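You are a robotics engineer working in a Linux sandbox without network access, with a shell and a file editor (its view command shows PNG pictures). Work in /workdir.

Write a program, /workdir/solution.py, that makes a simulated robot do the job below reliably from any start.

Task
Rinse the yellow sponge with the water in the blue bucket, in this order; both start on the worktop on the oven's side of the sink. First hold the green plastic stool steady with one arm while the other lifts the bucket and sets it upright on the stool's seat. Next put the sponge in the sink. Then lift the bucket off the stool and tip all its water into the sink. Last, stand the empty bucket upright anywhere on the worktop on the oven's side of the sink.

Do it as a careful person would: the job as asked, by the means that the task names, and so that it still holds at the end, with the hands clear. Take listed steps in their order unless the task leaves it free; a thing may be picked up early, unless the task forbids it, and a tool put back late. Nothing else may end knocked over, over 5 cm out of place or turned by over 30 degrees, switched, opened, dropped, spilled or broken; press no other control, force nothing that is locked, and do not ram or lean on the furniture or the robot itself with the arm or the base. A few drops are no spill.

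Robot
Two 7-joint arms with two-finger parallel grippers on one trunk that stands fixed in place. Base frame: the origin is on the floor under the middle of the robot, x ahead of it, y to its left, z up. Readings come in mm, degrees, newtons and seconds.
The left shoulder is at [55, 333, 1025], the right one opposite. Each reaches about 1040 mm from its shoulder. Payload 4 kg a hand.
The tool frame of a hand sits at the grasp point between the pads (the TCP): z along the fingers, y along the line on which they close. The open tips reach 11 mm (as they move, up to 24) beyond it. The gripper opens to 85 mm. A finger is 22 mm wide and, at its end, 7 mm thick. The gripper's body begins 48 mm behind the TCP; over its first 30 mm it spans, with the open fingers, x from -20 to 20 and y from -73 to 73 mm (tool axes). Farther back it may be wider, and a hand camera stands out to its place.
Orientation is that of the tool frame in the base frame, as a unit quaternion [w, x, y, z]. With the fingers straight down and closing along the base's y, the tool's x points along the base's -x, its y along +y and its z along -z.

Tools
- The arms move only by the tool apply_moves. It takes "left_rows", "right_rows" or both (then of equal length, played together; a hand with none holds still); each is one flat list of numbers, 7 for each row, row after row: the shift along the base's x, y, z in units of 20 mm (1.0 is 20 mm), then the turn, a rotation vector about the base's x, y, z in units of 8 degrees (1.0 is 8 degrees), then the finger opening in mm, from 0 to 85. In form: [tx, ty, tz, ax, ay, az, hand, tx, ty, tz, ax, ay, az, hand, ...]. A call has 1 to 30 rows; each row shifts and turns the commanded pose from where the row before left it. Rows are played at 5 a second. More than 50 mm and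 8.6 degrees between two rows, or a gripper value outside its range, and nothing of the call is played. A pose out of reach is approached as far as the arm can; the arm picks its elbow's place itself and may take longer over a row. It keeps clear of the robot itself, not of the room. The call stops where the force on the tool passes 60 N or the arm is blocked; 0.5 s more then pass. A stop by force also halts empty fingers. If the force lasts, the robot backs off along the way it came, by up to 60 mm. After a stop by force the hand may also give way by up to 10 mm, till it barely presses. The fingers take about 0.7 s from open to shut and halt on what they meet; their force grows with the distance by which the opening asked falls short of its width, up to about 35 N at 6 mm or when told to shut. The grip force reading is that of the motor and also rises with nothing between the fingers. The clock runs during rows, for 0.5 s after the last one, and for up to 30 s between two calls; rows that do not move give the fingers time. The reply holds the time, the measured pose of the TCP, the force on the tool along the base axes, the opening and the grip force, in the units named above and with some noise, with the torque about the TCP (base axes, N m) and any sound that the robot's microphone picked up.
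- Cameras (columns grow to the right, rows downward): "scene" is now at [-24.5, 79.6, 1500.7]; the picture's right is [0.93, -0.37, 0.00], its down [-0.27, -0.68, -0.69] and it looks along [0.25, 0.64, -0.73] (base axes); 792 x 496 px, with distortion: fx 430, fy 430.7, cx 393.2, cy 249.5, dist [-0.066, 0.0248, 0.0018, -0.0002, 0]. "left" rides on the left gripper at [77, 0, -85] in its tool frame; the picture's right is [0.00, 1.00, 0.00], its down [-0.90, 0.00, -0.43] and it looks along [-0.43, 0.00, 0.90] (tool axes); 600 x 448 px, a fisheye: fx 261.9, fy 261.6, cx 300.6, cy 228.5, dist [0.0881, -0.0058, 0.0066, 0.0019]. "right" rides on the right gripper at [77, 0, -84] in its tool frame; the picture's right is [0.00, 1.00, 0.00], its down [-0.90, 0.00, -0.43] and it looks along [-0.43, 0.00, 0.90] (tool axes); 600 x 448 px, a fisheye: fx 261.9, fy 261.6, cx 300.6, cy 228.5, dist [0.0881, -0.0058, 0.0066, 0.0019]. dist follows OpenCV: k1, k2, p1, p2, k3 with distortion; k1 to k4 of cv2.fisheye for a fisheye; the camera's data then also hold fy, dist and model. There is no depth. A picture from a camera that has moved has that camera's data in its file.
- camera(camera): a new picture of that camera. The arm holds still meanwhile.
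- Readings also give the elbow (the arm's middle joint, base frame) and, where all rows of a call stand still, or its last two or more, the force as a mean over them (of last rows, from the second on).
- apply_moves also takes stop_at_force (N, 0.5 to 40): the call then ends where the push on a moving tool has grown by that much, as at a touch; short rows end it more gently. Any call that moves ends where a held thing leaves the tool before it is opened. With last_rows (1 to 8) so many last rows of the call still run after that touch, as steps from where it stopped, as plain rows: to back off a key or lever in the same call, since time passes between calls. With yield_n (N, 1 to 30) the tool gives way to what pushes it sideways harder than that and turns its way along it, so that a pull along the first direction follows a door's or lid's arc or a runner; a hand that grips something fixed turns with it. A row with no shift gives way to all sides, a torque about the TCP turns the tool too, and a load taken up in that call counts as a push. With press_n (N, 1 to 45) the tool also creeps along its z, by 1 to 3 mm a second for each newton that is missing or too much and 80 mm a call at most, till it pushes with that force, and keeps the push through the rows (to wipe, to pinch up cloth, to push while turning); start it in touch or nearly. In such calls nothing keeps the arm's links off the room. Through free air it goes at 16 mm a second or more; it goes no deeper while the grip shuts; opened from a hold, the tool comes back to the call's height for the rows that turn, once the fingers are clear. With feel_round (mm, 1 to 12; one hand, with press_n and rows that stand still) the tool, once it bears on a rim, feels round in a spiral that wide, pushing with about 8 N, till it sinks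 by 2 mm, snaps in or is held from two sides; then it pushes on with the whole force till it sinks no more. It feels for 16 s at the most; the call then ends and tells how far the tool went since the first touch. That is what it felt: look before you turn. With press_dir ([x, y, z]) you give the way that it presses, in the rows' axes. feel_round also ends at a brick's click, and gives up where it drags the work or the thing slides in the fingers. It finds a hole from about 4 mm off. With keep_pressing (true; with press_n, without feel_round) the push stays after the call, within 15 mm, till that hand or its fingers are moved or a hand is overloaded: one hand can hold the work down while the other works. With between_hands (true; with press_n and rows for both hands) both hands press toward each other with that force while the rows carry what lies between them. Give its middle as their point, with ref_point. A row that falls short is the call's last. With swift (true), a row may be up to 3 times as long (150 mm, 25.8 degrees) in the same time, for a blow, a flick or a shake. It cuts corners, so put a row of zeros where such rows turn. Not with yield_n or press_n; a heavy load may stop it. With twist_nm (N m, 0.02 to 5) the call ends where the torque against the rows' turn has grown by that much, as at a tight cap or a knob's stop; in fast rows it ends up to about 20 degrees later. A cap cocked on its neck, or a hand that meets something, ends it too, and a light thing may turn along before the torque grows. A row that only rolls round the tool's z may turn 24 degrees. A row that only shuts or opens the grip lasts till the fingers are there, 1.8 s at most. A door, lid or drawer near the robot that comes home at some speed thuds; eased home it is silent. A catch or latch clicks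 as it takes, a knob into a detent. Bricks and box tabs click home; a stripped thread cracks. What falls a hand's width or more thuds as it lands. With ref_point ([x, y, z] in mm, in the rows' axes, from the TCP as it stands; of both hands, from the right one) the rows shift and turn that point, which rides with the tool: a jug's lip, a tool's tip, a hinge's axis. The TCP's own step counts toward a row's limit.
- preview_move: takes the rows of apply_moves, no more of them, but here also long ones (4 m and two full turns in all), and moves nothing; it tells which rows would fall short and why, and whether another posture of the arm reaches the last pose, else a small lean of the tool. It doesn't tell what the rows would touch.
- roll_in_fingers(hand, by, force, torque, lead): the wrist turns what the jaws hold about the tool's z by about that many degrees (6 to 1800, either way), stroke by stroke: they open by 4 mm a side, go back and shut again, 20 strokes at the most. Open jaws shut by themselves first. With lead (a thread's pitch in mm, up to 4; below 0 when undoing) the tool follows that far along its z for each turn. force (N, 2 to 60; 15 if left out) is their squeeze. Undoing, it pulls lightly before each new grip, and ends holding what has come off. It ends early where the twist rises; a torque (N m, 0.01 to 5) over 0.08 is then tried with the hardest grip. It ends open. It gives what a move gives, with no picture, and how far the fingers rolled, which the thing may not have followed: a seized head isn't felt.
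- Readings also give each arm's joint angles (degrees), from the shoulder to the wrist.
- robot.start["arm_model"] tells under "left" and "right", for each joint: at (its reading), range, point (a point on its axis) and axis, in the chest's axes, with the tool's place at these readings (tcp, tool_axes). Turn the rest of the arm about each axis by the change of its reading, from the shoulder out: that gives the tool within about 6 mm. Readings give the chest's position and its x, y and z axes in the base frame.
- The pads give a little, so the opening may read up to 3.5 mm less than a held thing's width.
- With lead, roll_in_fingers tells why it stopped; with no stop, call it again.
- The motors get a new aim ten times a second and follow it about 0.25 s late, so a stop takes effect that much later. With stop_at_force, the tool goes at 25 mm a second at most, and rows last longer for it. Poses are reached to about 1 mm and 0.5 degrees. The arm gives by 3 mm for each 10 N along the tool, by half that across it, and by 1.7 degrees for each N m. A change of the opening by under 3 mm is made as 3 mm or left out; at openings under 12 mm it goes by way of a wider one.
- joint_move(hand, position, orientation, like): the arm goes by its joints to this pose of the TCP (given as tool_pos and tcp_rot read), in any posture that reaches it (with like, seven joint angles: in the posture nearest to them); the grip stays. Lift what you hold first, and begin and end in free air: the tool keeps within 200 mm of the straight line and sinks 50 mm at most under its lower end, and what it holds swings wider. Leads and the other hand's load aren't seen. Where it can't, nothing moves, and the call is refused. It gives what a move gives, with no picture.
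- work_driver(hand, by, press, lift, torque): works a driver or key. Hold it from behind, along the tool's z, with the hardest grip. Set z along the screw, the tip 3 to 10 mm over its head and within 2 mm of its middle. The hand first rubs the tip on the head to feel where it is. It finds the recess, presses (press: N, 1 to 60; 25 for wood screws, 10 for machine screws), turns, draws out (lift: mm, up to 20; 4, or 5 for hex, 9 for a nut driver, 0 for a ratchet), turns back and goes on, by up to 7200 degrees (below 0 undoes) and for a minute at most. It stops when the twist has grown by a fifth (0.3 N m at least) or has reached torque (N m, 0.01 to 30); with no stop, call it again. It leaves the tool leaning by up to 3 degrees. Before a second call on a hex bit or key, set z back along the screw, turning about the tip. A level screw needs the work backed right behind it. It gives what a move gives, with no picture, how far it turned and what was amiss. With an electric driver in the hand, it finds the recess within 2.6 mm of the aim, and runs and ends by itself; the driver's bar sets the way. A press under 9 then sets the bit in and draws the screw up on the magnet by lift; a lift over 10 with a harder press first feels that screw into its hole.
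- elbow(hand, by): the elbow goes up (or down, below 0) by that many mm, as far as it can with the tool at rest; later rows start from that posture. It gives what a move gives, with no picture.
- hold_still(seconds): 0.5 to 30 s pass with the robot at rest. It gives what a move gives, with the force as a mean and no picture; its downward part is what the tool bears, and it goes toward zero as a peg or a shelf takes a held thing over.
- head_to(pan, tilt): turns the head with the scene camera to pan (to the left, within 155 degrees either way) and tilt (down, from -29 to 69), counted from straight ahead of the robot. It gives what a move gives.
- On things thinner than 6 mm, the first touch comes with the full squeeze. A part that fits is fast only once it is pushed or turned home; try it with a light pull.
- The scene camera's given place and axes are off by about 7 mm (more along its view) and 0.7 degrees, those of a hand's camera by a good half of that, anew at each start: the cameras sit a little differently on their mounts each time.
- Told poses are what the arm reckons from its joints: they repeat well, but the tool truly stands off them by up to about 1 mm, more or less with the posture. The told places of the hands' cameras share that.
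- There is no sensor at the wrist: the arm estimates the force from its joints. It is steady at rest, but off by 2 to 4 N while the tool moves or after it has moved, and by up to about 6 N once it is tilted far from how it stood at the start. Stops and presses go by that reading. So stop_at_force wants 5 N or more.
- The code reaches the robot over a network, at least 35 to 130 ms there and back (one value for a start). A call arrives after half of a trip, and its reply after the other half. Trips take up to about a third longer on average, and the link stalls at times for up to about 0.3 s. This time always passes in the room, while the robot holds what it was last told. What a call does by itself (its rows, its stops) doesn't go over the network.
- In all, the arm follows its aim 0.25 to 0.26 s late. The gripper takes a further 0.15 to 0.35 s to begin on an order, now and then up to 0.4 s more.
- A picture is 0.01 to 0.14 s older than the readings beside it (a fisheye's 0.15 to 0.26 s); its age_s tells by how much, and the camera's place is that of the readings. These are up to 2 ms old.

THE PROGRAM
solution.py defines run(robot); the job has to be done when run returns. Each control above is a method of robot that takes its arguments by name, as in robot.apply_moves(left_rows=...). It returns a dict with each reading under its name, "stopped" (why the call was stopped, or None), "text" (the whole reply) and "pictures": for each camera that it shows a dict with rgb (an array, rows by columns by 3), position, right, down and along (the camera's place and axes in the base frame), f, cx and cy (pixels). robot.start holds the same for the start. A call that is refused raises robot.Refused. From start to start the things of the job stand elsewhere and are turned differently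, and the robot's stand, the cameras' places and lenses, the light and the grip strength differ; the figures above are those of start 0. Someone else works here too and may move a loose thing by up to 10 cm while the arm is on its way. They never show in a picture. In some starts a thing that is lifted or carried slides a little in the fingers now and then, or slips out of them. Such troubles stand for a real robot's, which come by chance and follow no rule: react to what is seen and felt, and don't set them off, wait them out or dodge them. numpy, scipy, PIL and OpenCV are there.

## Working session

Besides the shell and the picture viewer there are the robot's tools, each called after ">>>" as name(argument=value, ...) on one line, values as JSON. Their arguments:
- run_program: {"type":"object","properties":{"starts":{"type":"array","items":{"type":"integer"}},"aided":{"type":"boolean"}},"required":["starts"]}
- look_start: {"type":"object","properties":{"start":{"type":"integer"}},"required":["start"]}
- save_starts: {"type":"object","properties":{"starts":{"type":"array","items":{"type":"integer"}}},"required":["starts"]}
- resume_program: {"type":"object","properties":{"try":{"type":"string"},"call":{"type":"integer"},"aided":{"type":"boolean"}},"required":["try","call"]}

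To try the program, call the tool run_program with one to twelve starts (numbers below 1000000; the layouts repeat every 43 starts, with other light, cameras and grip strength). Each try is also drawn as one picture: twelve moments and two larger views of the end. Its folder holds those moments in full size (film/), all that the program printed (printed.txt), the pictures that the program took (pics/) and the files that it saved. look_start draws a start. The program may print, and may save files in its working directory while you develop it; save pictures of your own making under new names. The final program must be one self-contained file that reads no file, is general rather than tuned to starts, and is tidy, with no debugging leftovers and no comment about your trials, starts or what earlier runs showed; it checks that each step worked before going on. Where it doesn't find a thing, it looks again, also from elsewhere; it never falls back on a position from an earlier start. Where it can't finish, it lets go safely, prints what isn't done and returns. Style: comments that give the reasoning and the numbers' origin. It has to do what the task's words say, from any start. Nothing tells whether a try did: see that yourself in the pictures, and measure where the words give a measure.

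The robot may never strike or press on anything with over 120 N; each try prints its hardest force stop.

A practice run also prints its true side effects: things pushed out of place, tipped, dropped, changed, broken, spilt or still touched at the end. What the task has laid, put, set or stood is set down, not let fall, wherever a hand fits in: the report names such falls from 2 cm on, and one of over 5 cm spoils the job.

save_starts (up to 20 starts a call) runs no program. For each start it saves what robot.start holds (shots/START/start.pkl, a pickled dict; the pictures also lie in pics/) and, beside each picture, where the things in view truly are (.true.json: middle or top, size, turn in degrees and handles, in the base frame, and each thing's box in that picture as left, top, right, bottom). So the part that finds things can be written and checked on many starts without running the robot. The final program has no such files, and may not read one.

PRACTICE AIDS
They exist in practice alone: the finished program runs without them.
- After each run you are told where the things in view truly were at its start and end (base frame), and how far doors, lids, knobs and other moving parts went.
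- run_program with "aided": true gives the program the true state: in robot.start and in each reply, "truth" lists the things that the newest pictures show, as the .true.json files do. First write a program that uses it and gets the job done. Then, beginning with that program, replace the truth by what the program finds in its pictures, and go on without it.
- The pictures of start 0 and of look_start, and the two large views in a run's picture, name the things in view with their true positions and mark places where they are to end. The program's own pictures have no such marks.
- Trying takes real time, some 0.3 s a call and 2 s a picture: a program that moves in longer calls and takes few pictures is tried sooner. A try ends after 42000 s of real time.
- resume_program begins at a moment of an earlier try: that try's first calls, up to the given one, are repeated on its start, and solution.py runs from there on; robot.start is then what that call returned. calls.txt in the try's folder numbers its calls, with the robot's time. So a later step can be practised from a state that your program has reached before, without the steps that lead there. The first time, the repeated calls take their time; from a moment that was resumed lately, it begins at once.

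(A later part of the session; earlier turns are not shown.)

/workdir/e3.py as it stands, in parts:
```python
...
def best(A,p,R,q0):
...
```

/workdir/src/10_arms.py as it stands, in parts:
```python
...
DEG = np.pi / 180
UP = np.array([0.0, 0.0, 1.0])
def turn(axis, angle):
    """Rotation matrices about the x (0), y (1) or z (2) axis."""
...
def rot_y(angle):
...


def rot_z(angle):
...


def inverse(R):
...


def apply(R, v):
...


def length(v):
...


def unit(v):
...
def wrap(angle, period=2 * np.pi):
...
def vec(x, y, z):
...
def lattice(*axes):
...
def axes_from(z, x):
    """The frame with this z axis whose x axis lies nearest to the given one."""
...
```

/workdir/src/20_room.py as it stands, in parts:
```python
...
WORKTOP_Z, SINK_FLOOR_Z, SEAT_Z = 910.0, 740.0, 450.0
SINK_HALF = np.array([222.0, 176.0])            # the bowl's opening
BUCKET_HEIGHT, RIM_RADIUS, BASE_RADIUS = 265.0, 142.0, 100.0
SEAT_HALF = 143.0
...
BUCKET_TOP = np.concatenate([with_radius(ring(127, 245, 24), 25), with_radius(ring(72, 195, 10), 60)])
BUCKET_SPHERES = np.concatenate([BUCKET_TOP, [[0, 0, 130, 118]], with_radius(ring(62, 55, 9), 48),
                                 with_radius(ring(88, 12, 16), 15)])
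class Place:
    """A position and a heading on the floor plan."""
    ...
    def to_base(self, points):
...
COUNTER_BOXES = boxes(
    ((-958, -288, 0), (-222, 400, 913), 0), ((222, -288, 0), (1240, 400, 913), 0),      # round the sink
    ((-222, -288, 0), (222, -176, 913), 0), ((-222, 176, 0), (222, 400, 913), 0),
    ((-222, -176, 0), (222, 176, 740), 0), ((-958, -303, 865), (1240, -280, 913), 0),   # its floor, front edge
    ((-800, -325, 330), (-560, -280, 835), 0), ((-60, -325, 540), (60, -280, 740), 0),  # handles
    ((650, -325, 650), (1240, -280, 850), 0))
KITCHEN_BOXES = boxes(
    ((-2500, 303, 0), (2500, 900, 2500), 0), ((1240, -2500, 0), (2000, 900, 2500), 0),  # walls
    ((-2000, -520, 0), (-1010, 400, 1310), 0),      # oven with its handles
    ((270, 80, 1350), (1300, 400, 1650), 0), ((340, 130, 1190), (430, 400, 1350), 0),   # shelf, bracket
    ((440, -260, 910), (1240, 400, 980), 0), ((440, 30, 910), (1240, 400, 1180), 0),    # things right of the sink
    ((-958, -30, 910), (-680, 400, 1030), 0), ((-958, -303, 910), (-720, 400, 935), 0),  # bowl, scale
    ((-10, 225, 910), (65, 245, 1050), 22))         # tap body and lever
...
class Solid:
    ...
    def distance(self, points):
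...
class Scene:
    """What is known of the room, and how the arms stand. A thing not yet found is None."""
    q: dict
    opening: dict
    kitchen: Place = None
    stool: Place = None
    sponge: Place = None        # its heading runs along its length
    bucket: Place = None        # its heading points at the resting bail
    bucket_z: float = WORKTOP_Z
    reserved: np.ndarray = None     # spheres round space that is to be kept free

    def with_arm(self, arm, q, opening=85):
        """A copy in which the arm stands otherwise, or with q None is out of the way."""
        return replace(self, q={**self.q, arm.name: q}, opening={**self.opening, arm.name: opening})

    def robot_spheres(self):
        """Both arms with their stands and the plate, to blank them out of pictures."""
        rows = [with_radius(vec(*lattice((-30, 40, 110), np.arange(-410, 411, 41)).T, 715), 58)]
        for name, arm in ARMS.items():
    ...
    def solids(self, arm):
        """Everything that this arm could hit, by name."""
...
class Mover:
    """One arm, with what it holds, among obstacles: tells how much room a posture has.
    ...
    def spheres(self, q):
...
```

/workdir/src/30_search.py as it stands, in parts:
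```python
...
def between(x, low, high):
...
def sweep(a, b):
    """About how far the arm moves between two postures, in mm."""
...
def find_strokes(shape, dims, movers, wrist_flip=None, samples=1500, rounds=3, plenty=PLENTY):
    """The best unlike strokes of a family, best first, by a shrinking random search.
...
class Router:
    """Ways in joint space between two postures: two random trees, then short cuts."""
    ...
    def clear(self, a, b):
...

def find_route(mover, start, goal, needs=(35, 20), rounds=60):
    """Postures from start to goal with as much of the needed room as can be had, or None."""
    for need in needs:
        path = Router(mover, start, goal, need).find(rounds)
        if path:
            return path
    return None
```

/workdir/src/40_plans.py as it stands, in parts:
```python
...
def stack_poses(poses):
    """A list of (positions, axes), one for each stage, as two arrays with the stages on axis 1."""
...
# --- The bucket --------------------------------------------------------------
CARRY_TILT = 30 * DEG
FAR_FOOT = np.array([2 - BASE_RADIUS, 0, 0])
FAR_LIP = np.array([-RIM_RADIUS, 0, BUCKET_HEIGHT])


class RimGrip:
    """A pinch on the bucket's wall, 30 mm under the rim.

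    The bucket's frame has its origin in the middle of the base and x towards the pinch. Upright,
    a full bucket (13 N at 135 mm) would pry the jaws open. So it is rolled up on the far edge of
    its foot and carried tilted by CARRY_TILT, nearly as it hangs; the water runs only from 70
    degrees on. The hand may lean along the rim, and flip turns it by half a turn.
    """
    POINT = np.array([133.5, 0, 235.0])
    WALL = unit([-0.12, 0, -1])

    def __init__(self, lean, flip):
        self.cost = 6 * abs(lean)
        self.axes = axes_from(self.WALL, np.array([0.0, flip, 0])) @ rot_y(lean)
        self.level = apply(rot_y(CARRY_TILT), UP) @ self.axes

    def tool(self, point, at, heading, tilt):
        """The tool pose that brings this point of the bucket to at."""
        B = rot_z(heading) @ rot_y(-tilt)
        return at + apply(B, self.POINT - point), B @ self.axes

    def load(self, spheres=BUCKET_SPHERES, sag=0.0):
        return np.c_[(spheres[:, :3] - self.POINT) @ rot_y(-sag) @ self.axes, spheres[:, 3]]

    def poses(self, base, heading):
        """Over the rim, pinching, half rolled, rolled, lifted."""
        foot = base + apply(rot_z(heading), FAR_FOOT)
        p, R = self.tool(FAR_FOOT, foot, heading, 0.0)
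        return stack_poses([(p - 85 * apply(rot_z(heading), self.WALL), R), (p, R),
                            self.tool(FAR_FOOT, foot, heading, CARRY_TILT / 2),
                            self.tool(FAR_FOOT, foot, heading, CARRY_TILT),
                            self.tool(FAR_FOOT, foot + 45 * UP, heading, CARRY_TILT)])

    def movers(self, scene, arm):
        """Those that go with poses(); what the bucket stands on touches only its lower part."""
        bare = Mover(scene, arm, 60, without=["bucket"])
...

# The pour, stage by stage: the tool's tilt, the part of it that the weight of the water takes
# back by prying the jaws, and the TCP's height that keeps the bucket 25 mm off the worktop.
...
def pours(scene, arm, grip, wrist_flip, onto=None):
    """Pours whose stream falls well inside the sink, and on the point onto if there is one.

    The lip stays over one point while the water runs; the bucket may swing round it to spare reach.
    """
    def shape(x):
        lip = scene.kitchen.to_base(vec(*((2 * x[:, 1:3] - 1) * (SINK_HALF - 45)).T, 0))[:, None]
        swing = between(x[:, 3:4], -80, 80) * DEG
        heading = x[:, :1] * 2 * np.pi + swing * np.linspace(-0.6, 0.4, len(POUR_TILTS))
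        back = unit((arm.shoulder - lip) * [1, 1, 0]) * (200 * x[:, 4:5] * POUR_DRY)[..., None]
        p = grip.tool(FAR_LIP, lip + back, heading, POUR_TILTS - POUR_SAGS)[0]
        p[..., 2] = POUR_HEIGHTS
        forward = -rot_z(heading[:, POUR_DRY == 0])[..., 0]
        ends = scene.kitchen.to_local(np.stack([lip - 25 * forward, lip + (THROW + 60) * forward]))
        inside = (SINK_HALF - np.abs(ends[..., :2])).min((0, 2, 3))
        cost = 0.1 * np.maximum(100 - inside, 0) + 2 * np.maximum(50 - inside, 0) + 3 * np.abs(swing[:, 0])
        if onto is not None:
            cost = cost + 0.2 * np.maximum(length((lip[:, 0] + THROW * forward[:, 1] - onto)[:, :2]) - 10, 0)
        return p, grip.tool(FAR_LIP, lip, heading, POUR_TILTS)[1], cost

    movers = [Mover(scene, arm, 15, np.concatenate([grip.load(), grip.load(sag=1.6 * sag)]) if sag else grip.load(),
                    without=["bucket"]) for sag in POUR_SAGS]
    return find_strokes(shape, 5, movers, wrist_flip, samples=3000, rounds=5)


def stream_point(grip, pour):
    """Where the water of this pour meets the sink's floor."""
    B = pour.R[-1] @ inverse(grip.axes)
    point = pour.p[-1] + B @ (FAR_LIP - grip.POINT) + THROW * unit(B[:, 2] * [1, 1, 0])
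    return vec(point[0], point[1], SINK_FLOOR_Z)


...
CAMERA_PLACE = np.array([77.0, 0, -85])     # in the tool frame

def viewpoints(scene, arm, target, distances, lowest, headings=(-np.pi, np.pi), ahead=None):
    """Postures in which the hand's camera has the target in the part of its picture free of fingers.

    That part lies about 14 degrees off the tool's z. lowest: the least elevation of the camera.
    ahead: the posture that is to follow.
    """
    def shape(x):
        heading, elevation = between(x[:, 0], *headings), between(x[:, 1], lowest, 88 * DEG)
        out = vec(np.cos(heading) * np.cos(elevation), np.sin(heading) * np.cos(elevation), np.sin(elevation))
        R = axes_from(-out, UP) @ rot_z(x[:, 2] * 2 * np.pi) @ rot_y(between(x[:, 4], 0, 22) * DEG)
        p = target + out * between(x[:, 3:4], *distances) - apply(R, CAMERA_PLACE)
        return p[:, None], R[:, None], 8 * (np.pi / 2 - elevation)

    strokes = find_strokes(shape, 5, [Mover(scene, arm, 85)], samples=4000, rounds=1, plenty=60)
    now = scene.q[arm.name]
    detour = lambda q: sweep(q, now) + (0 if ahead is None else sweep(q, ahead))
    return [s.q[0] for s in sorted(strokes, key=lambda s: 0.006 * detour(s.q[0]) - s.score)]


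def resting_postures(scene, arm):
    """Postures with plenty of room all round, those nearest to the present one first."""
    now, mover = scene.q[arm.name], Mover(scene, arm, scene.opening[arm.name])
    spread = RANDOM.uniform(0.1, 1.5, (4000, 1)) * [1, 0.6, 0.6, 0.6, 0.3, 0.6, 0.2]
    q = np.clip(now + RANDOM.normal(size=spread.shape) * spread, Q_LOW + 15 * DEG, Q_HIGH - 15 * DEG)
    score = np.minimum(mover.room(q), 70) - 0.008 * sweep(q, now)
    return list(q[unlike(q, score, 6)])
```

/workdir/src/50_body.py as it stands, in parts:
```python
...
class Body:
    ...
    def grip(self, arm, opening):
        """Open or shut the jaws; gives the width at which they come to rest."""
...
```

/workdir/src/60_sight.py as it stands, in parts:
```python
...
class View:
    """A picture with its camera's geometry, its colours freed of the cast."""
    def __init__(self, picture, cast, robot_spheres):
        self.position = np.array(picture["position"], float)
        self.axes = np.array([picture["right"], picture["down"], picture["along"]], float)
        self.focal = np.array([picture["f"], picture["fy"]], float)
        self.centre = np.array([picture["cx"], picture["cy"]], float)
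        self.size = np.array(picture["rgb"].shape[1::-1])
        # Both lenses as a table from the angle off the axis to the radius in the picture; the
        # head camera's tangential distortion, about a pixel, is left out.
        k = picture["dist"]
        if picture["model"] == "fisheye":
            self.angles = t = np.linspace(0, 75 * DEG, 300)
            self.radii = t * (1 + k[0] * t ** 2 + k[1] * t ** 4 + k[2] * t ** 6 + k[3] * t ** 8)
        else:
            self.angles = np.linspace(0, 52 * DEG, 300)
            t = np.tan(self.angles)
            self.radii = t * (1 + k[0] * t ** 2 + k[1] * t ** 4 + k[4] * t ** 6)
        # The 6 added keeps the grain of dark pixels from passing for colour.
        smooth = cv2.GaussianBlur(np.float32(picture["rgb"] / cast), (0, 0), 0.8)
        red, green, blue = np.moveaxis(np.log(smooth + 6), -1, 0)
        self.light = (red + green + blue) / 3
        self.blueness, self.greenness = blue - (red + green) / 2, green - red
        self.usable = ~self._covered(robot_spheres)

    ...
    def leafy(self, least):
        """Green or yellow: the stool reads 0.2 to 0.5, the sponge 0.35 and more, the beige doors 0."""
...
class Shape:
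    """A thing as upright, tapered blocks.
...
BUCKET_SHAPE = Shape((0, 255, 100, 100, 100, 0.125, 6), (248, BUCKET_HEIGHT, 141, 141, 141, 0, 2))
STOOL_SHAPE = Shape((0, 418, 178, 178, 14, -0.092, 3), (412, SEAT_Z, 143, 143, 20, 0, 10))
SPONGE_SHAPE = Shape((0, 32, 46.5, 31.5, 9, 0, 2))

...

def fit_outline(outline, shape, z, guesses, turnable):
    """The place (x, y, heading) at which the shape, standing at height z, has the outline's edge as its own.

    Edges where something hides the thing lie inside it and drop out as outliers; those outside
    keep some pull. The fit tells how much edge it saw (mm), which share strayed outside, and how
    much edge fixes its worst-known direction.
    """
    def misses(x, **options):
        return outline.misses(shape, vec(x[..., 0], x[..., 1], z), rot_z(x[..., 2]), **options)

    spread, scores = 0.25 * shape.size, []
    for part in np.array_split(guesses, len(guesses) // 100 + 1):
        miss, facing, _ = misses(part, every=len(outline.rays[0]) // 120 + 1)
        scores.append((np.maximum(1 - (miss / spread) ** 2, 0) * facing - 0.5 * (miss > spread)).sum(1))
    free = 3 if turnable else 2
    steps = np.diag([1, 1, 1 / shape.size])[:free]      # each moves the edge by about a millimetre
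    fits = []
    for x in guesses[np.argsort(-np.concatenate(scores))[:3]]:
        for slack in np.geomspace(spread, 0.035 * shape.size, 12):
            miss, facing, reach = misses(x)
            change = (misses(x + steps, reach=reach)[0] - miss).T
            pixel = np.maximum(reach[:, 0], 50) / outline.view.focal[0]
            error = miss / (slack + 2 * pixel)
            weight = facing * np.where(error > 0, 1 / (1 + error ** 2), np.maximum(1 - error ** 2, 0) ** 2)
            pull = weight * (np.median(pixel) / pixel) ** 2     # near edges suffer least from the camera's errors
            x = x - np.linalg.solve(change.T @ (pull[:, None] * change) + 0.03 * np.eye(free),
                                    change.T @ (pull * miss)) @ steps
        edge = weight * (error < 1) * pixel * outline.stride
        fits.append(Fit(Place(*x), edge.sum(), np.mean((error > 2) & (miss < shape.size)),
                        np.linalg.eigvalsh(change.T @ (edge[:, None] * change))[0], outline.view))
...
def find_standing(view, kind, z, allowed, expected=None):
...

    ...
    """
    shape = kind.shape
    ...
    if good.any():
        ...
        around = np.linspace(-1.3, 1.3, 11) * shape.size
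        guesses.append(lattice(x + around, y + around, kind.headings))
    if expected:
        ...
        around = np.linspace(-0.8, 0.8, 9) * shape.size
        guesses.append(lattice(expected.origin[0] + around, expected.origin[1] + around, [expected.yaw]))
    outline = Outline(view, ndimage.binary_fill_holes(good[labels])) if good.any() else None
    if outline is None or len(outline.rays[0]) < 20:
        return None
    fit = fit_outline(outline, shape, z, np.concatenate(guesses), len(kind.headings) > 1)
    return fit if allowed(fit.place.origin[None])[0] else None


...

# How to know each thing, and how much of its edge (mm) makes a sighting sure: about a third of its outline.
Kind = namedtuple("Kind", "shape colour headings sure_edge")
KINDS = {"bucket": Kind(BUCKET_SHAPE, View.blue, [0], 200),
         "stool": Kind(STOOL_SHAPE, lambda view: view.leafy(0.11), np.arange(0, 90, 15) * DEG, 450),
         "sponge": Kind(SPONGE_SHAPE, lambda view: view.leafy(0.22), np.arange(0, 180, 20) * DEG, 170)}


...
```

```bash
cd /workdir; export OMP_NUM_THREADS=1; cp -r src /tmp/src_ctx2; python3 - <<'E'
def sub(f,*pairs):
    s=open(f).read()
    for a,b in pairs:
        assert a in s,(f,a)
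        s=s.replace(a,b)
    open(f,'w').write(s)
sub('src/60_sight.py',
("Shape((0, 32, 46.5, 31.5, 9, 0, 2))","Shape((0, 32, 47.5, 32.5, 9, 0, 2))"),
("np.geomspace(spread, 0.035 * shape.size, 12)","np.geomspace(spread, 2.5 + 0.015 * shape.size, 12)"),
("miss / (slack + 2 * pixel)","miss / (slack + 1.5 * pixel)"),
("        self.angles = t = np.linspace(0, 75","        self.angles = t = np.linspace(0, 75"),
("""        k = picture["dist"]
        if picture["model"] == "fisheye":""","""        k, self.on_hand = picture["dist"], picture["model"] == "fisheye"
        if self.on_hand:"""),
("""        guesses.append(lattice(expected.origin[0] + around, expected.origin[1] + around, [expected.yaw]))
""","""        guesses.append(lattice(expected.origin[0] + around, expected.origin[1] + around, [expected.yaw]))
"""),
("""    fit = fit_outline(outline, shape, z, np.concatenate(guesses), len(kind.headings) > 1)
""","""    fit = fit_outline(outline, shape, z, np.concatenate(guesses), kind.period > 0, expected)
"""),
("lattice(x + around, y + around, kind.headings)","lattice(x + around, y + around, np.arange(0, kind.period + 0.01, 17 * DEG))"),
("def fit_outline(outline, shape, z, guesses, turnable):","def fit_outline(outline, shape, z, guesses, turnable, expected):"),
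("""    free = 3 if turnable else 2
""","""    # Where the outline leaves a choice, the thing most likely has not moved.
    scores = np.concatenate(scores) - (0.03 * length(guesses[:, :2] - expected.origin[:2]) if expected else 0)
    free = 3 if turnable else 2
"""),
("np.argsort(-np.concatenate(scores))[:3]","np.argsort(-scores)[:3]"),
("""# How to know each thing, and how much of its edge (mm) makes a sighting sure: about a third of its outline.
Kind = namedtuple("Kind", "shape colour headings sure_edge")
KINDS = {"bucket": Kind(BUCKET_SHAPE, View.blue, [0], 200),
         "stool": Kind(STOOL_SHAPE, lambda view: view.leafy(0.11), np.arange(0, 90, 15) * DEG, 450),
         "sponge": Kind(SPONGE_SHAPE, lambda view: view.leafy(0.22), np.arange(0, 180, 20) * DEG, 170)}
""","""# How to know each thing. period: the turn after which it looks the same. sure_edge: the mm of its
# outline that make a sighting sure, enough to take in a corner or a good part of the rim.
Kind = namedtuple("Kind", "shape colour period sure_edge")
KINDS = {"bucket": Kind(BUCKET_SHAPE, View.blue, 0, 200),
         "stool": Kind(STOOL_SHAPE, lambda view: view.leafy(0.11), np.pi / 2, 450),
         "sponge": Kind(SPONGE_SHAPE, lambda view: view.leafy(0.22), np.pi, 150)}
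"""))
sub('src/20_room.py',
("265.0, 142.0, 100.0","265.0, 141.0, 100.0"),
("""    ((-958, -288, 0), (-222, 400, 913), 0), ((222, -288, 0), (1240, 400, 913), 0),      # round the sink
    ((-222, -288, 0), (222, -176, 913), 0), ((-222, 176, 0), (222, 400, 913), 0),
    ((-222, -176, 0), (222, 176, 740), 0), ((-958, -303, 865), (1240, -280, 913), 0),   # its floor, front edge
    ((-800, -325, 330), (-560, -280, 835), 0), ((-60, -325, 540), (60, -280, 740), 0),  # handles
    ((650, -325, 650), (1240, -280, 850), 0))""",
"""    ((-963, -299, 0), (-222, 400, 913), 0), ((222, -299, 0), (1240, 400, 913), 0),      # round the sink
    ((-222, -299, 0), (222, -176, 913), 0), ((-222, 176, 0), (222, 400, 913), 0),
    ((-222, -176, 0), (222, 176, 740), 0), ((-963, -317, 875), (1240, -280, 913), 0),   # its floor, front edge
    ((-800, -332, 330), (-560, -280, 835), 0), ((-60, -332, 540), (60, -280, 740), 0),  # handles
    ((650, -332, 650), (1240, -280, 850), 0))"""),
("""    ((-2500, 303, 0), (2500, 900, 2500), 0), ((1240, -2500, 0), (2000, 900, 2500), 0),  # walls
""","""    ((-2500, 298, 0), (2500, 900, 2500), 0), ((1240, -2500, 0), (2000, 900, 2500), 0),  # walls
    ((-2500, -2500, -100), (2500, 900, 0), 0), ((850, -900, 0), (1240, -300, 450), 0),  # floor, bin
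    ((-2500, -2500, 0), (2500, -1560, 2500), 0),    # table, chairs and rack across the room
"""),
("((-958, -30, 910), (-680, 400, 1030), 0), ((-958, -303, 910), (-720, 400, 935), 0),","((-963, -30, 910), (-680, 400, 1030), 0), ((-963, -303, 910), (-720, 400, 935), 0),"),
("""    bucket_z: float = WORKTOP_Z
""","""    bucket_z: float = WORKTOP_Z
    sponge_z: float = WORKTOP_Z
"""))
sub('src/30_search.py',
('''def find_route(mover, start, goal, needs=(35, 20), rounds=60):
    """Postures from start to goal with as much of the needed room as can be had, or None."""
''','''def find_route(mover, start, goal, needs=(35, 20), known=None, rounds=60):
    """Postures from start to goal with as much of the needed room as can be had, or None.

    known: a route found earlier from close by.
    """
    if known is not None:
        path = np.array([start, *known[1:]])
        if Router(mover, start, goal, 18).clear(path[:-1], path[1:]).all():
            return list(path)
'''))
s=open('src/40_plans.py').read()
i=s.index('CARRY_TILT = '); j=s.index('# The pour, stage by stage')
s=s[:i]+'''CARRY_TILT = 30 * DEG
CARRY_SAG = 6 * DEG         # what the jaws give under the hanging bucket: from 0 to 10 degrees
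FAR_FOOT = np.array([2 - BASE_RADIUS, 0, 0])
FAR_LIP = np.array([-RIM_RADIUS, 0, BUCKET_HEIGHT])


class RimGrip:
    """A pinch on the bucket's wall, 30 mm under the rim.

    The bucket's frame has its origin in the middle of the base and x towards the pinch. Upright,
    a full bucket (13 N at 135 mm) would pry the jaws open. So it is rolled up on the far edge of
    its foot and carried tilted by CARRY_TILT, nearly as it hangs; the water runs only from 70
    degrees on. The hand may lean along the rim, and flip turns it by half a turn.
    """
    WALL = unit([-0.12, 0, -1])

    def __init__(self, lean, flip):
        self.cost = 6 * lean if lean > 0 else -12 * lean      # the other way the camera comes down beside the rim
        self.point = vec(133.5, 0, 235 + max(lean / DEG - 33, 0) / 2)     # past 33 degrees the palm would meet the rim
        self.axes = axes_from(self.WALL, np.array([0.0, flip, 0])) @ rot_y(lean)
        self.level = apply(rot_y(CARRY_TILT), UP) @ self.axes

    def tool(self, point, at, heading, tilt, sag=0.0):
        """The tool pose that brings this point of the bucket to at; the bucket tilts by sag more than the tool."""
        return (at + apply(rot_z(heading) @ rot_y(-tilt - sag), self.point - point),
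                rot_z(heading) @ rot_y(-tilt) @ self.axes)

    def load(self, spheres=BUCKET_SPHERES, sag=0.0):
        return np.c_[(spheres[:, :3] - self.point) @ rot_y(sag) @ self.axes, spheres[:, 3]]

    def poses(self, base, heading, sag=0.0):
        """Over the rim, pinching, half rolled, rolled, lifted."""
        foot = base + apply(rot_z(heading), FAR_FOOT)
        p, R = self.tool(FAR_FOOT, foot, heading, 0.0)
        return stack_poses([(p - 85 * apply(rot_z(heading), self.WALL), R), (p, R),
                            self.tool(FAR_FOOT, foot, heading, CARRY_TILT / 2, sag / 2),
                            self.tool(FAR_FOOT, foot, heading, CARRY_TILT, sag),
                            self.tool(FAR_FOOT, foot + (52 - sag / DEG) * UP, heading, CARRY_TILT, sag)])

    def movers(self, scene, arm):
        """Those that go with poses(); what the bucket stands on touches only its lower part."""
        bare = Mover(scene, arm, 60, without=["bucket"])
        rolling = Mover(scene, arm, 15, self.load(BUCKET_TOP), without=["bucket"])
        return [bare, Mover(scene, arm, 60, self.load(BUCKET_TOP), without=["bucket"]), rolling, rolling,
                self.carrier(scene, arm)]

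    def standing(self, p, R):
        """Where the bucket stands upright if the tool is at this pose; the heading points at the pinch."""
        B = R @ inverse(self.axes)
        return Place(*(p - B @ self.point)[:2], np.arctan2(B[1, 0], B[0, 0]))

    def carrier(self, scene, arm):
        return Mover(scene, arm, 15, self.load(sag=CARRY_SAG), without=["bucket"], level=self.level)


RIM_GRIPS = [RimGrip(lean * DEG, flip) for lean in (0, 18, 33, 45, -18) for flip in (1, -1)]


def rim_cost(from_bail):
    """The bare half of the rim holds best. The bail's grip lies within 17 degrees and its lugs at 90;
    between them the jaws would take in the wire too, and let the bucket slide when that swings."""
    return np.interp(np.abs(wrap(from_bail)) / DEG, [20, 30, 68, 78, 102, 114, 128], [90, 35, 35, 70, 70, 10, 0])


def bucket_lifts(scene, arm, grip, wrist_flip):
    def shape(x):
        heading = x[:, 0] * 2 * np.pi
        return (*grip.poses(scene.bucket.origin + scene.bucket_z * UP, heading), rim_cost(heading - scene.bucket.yaw))

    return find_strokes(shape, 1, grip.movers(scene, arm), wrist_flip)


def seat_landings(scene, arm, grip, wrist_flip):
    """The bucket goes on the middle of the seat, or up to 70 mm off it where the robot is in the way."""
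    def shape(x):
        heading = x[:, 0] * 2 * np.pi
        shift = apply(rot_z(x[:, 1] * 2 * np.pi), vec(70 * x[:, 2] ** 2, 0, 0))
        foot = shift + apply(rot_z(heading - scene.stool.yaw), FAR_FOOT)
        cost = 0.25 * length(shift) + 0.3 * np.maximum(np.abs(foot).max(1) - (SEAT_HALF - 40), 0)
        return (*grip.poses(scene.stool.to_base(shift) + SEAT_Z * UP, heading, CARRY_SAG), cost)

    return find_strokes(shape, 3, grip.movers(scene, arm), wrist_flip, rounds=4)


def worktop_landings(scene, arm, grip, wrist_flip):
    """On the bare stretch between the sink's flange and the things at the oven's end."""
    def shape(x):
        spot = vec(between(x[:, 1], -500, -420), between(x[:, 2], -160, 40), WORKTOP_Z)
        return (*grip.poses(scene.kitchen.to_base(spot), x[:, 0] * 2 * np.pi, CARRY_SAG), 0.0)

    return find_strokes(shape, 3, grip.movers(scene, arm), wrist_flip)


'''+s[j:]
s=s.replace("grip.load(sag=1.6 * sag)","grip.load(sag=-1.6 * sag)").replace("grip.POINT","grip.point")
i=s.index('def viewpoints'); j=s.index('def resting_postures')
s=s[:i]+'''def viewpoints(scene, arm, name, target):
    """Postures in which the hand's camera looks down on a thing, the best first.

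    The part of its picture that is free of fingers lies about 13 degrees off the tool's z; from
    270 mm on, the bucket's rim fits into it.
    """
    others = [solid for key, solid in scene.solids(arm).items() if key != name]

    def shape(x):
        heading, elevation = x[:, 0] * 2 * np.pi, between(x[:, 1], 25, 88) * DEG
        out = vec(np.cos(heading) * np.cos(elevation), np.sin(heading) * np.cos(elevation), np.sin(elevation))
        R = axes_from(-out, UP) @ rot_z(x[:, 2] * 2 * np.pi) @ rot_y(between(x[:, 4], 8, 18) * DEG)
        sight = out * between(x[:, 3:4], 270, 480)
        line = target + np.array([0.4, 0.6, 0.8])[:, None, None] * sight
        hidden = np.maximum(70 - np.min([solid.distance(line) for solid in others], (0, 1)), 0)
        cost = 25 * (np.pi / 2 - elevation) + 0.4 * hidden + 8 * x[:, 3]
        return (target + sight - apply(R, CAMERA_PLACE))[:, None], R[:, None], cost

    strokes = find_strokes(shape, 5, [Mover(scene, arm, 85)], samples=6000, rounds=2, plenty=55)
    return [s.q[0] for s in sorted(strokes, key=lambda s: 0.005 * sweep(s.q[0], scene.q[arm.name]) - s.score)]


'''+s[j:]
open('src/40_plans.py','w').write(s)
E
grep -n "sag" src/40_plans.py
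```

```text
114:    def tool(self, point, at, heading, tilt, sag=0.0):
115:        """The tool pose that brings this point of the bucket to at; the bucket tilts by sag more than the tool."""
116:        return (at + apply(rot_z(heading) @ rot_y(-tilt - sag), self.point - point),
119:    def load(self, spheres=BUCKET_SPHERES, sag=0.0):
120:        return np.c_[(spheres[:, :3] - self.point) @ rot_y(sag) @ self.axes, spheres[:, 3]]
122:    def poses(self, base, heading, sag=0.0):
127:                            self.tool(FAR_FOOT, foot, heading, CARRY_TILT / 2, sag / 2),
128:                            self.tool(FAR_FOOT, foot, heading, CARRY_TILT, sag),
129:                            self.tool(FAR_FOOT, foot + (52 - sag / DEG) * UP, heading, CARRY_TILT, sag)])
144:        return Mover(scene, arm, 15, self.load(sag=CARRY_SAG), without=["bucket"], level=self.level)
214:    movers = [Mover(scene, arm, 15, np.concatenate([grip.load(), grip.load(sag=-1.6 * sag)]) if sag else grip.load(),
215:                    without=["bucket"]) for sag in POUR_SAGS]
```

```bash
cd /workdir && ls && wc -l src/*.py && cat src/10_arms.py
```

```text
aided.py
dev.py
e1.py
e2.py
e3.py
e4.py
e5.py
e6.py
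geo.py
kin.py
mont.py
ov.py
pics
rect.py
runs
shots
solution.py
src
start0
t1.py
t10.py
t11.py
t12.py
t13.py
t14.py
t15.py
t16.py
t17.py
t18.py
t2.py
t3.py
t4.py
t5.py
t6.py
t7.py
t8.py
t9.py
tab.py
tab2.py
v
xlib.py
  194 src/10_arms.py
  225 src/20_room.py
  167 src/30_search.py
  399 src/40_plans.py
  119 src/50_body.py
  338 src/60_sight.py
 1442 total
from collections import namedtuple
from dataclasses import dataclass, replace

import numpy as np
import cv2
from scipy import ndimage
from scipy.optimize import least_squares, minimize
from scipy.spatial.transform import Rotation

# ----------------------------------------------------------------------------
# Small geometry helpers. Lengths are in mm and angles in radians; all of them
# work on stacks of vectors or matrices.
# ----------------------------------------------------------------------------
DEG = np.pi / 180
UP = np.array([0.0, 0.0, 1.0])


def turn(axis, angle):
    """Rotation matrices about the x (0), y (1) or z (2) axis."""
    i, j = (axis + 1) % 3, (axis + 2) % 3
    R = np.zeros(np.shape(angle) + (3, 3))
    R[..., axis, axis] = 1
    R[..., i, i] = R[..., j, j] = np.cos(angle)
    R[..., j, i] = np.sin(angle)
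    R[..., i, j] = -R[..., j, i]
    return R


def rot_y(angle):
    return turn(1, angle)


def rot_z(angle):
    return turn(2, angle)


def inverse(R):
    return np.swapaxes(R, -1, -2)


def apply(R, v):
    return (R @ np.asarray(v, float)[..., None])[..., 0]


def length(v):
    return np.sqrt(np.einsum("...i,...i", v, v))


def unit(v):
    v = np.asarray(v, float)
    return v / np.maximum(length(v), 1e-9)[..., None]


def wrap(angle, period=2 * np.pi):
    return (angle + period / 2) % period - period / 2


def vec(x, y, z):
    return np.stack(np.broadcast_arrays(x, y, z), -1).astype(float)


def ring(radius, z, count):
    a = np.arange(count) * 2 * np.pi / count
    return vec(radius * np.cos(a), radius * np.sin(a), z)


def lattice(*axes):
    return np.stack(np.meshgrid(*axes), -1).reshape(-1, len(axes))


def axes_from(z, x):
    """The frame with this z axis whose x axis lies nearest to the given one."""
    z = unit(z)
    x = unit(x - z * np.sum(x * z, -1, keepdims=True))
    return np.stack([x, np.cross(z, x), z], -1)


# ----------------------------------------------------------------------------
# The arms. Link lengths, offsets and ranges are those of
# robot.start["arm_model"], turned back to the zero posture.
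# ----------------------------------------------------------------------------
UPPER_ARM, FOREARM, HAND = 420.8, 314.4, 309.5
Q_LOW = np.array([-175, -126, -175, 2, -175, -117, -175]) * DEG
Q_HIGH = np.array([175, 126, 175, 145, 175, 117, 175]) * DEG
HALF_TURN = np.diag([-1.0, -1.0, 1.0])

# Spheres that cover the links, as seen in the cameras: (distance along the
# link, radius) for the arm and (x, y, z, radius) in the tool frame for the hand.
UPPER_SPHERES = np.array([[90, 60], [150, 52], [210, 48], [270, 52], [335, 60], [421, 70]], float)
FORE_SPHERES = np.array([[75, 58], [130, 48], [180, 42], [225, 42], [265, 48], [314, 55]], float)
HAND_SPHERES = np.array([
    [0, 0, -262, 48], [0, 0, -220, 41], [0, 0, -180, 41], [0, 0, -140, 44], [0, 0, -100, 42],
    [55, 26, -158, 26], [55, -26, -158, 26], [78, 0, -95, 25], [48, 0, -105, 22], [-45, 0, -100, 22],
], float)
HAND_PART, FINGER_PART = slice(12, 22), slice(22, 30)       # in the list of Arm.spheres


def finger_spheres(opening):
    """Pads, links and knuckles; the tips advance by 13 mm as the jaws shut."""
    half, ahead = opening / 2, 13 * (1 - (opening / 85) ** 2)
    one = np.array([[0, half + 5, ahead + 1, 11], [0, half + 7, ahead - 18, 13],
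                    [0, 0.85 * half + 19, ahead - 42, 20], [0, 0.45 * half + 33, -70, 24]])
    return np.concatenate([one, one * [1, -1, 1, 1]])


class Arm:
    """Kinematics of one arm; the two are mirror images of each other."""

    def __init__(self, name):
        self.name = name
        self.side = s = 1 if name == "left" else -1
        self.shoulder = np.array([60.0, 330.0 * s, 1024.8])
        self.signs = np.array([-s, 1, s, 1, s, 1, s])

    def links(self, q):
        """Upper-arm, forearm and tool axes, then elbow, wrist and TCP."""
        a = q * self.signs
        upper = rot_z(a[..., 0]) @ rot_y(a[..., 1])
        twisted = upper @ rot_z(a[..., 2])
        fore = twisted @ rot_y(a[..., 3])
        tool = fore @ rot_z(a[..., 4]) @ rot_y(a[..., 5]) @ rot_z(a[..., 6] + np.pi)
        elbow = self.shoulder + 11.8 * self.side * upper[..., 1] + UPPER_ARM * upper[..., 2]
        wrist = elbow - 12.8 * self.side * twisted[..., 1] + FOREARM * fore[..., 2]
        return upper, fore, tool, elbow, wrist, wrist + HAND * tool[..., 2]

    def pose(self, q):
        links = self.links(q)
        return links[5], links[2]

    def _wrist_angles(self, fore, R, flip):
        M = inverse(fore) @ R @ HALF_TURN
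        return (np.arctan2(flip * M[..., 1, 2], flip * M[..., 0, 2]),
                flip * np.arccos(np.clip(M[..., 2, 2], -1, 1)),
                np.arctan2(flip * M[..., 2, 1], -flip * M[..., 2, 0]))

    def with_tool_axes(self, q, R):
        """The same shoulder and elbow, with the wrist bent to give the tool these axes."""
        out = q.copy()
        angles = self._wrist_angles(self.links(q)[1], R, np.where(q[..., 5] < 0, -1, 1))
        out[..., 4:] = np.stack(angles, -1) * self.signs[4:]
        return out

    def solve(self, p, R, swivel, shoulder_flip, wrist_flip):
        """Joints for a tool pose; out of reach, the arm stretches towards it.

        swivel turns the elbow about the shoulder-wrist line (0 is elbow up).
        The 12 mm link offsets are worked in by iteration.
        """
        wrist, offset = p - HAND * R[..., 2], 0.0
        for _ in range(4):
            span = wrist - self.shoulder - offset
            dist = length(span)
            n = span / dist[..., None]
            top = unit(UP - n * n[..., 2:])
            out = top * np.cos(swivel)[..., None] + np.cross(n, top) * np.sin(swivel)[..., None]
            c = np.clip((UPPER_ARM ** 2 + dist ** 2 - FOREARM ** 2) / (2 * UPPER_ARM * dist), -1, 1)
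            u = n * c[..., None] + out * np.sqrt(1 - c * c)[..., None]
            a1 = np.arctan2(shoulder_flip * u[..., 1], shoulder_flip * u[..., 0])
            a2 = shoulder_flip * np.arccos(np.clip(u[..., 2], -1, 1))
            upper = rot_z(a1) @ rot_y(a2)
            f = apply(inverse(upper), unit(span - UPPER_ARM * u))
            a3, a4 = np.arctan2(f[..., 1], f[..., 0]), np.arccos(np.clip(f[..., 2], -1, 1))
            twisted = upper @ rot_z(a3)
            offset = self.side * (11.8 * upper[..., 1] - 12.8 * twisted[..., 1])
        q = np.stack([a1, a2, a3, a4, *self._wrist_angles(twisted @ rot_y(a4), R, wrist_flip)], -1)
        return q * self.signs

    def swivel(self, q):
        upper, fore = self.links(q)[:2]
        n = unit(UPPER_ARM * upper[..., 2] + FOREARM * fore[..., 2])
        top = unit(UP - n * n[..., 2:])
        return np.arctan2(np.sum(upper[..., 2] * np.cross(n, top), -1), np.sum(upper[..., 2] * top, -1))

    def spheres(self, q, opening):
        """Centres and radii: 6 on the upper arm, 6 on the forearm, 10 on the hand, 8 on the fingers."""
        upper, fore, tool, elbow, _, tcp = self.links(q)
        hand = np.concatenate([HAND_SPHERES, finger_spheres(opening)])
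        centres = np.concatenate([
            self.shoulder + 6 * self.side * upper[..., None, :, 1] + UPPER_SPHERES[:, :1] * upper[..., None, :, 2],
            elbow[..., None, :] + FORE_SPHERES[:, :1] * fore[..., None, :, 2]
            - 12.8 * self.side * fore[..., None, :, 1],
            tcp[..., None, :] + hand[:, :3] @ inverse(tool)], -2)
        return centres, np.concatenate([UPPER_SPHERES[:, 1], FORE_SPHERES[:, 1], hand[:, 3]])


def joint_room(q):
    return np.minimum(q - Q_LOW, Q_HIGH - q).min(-1)


ARMS = {name: Arm(name) for name in ("left", "right")}


def other_arm(arm):
    return ARMS["left" if arm.name == "right" else "right"]
```

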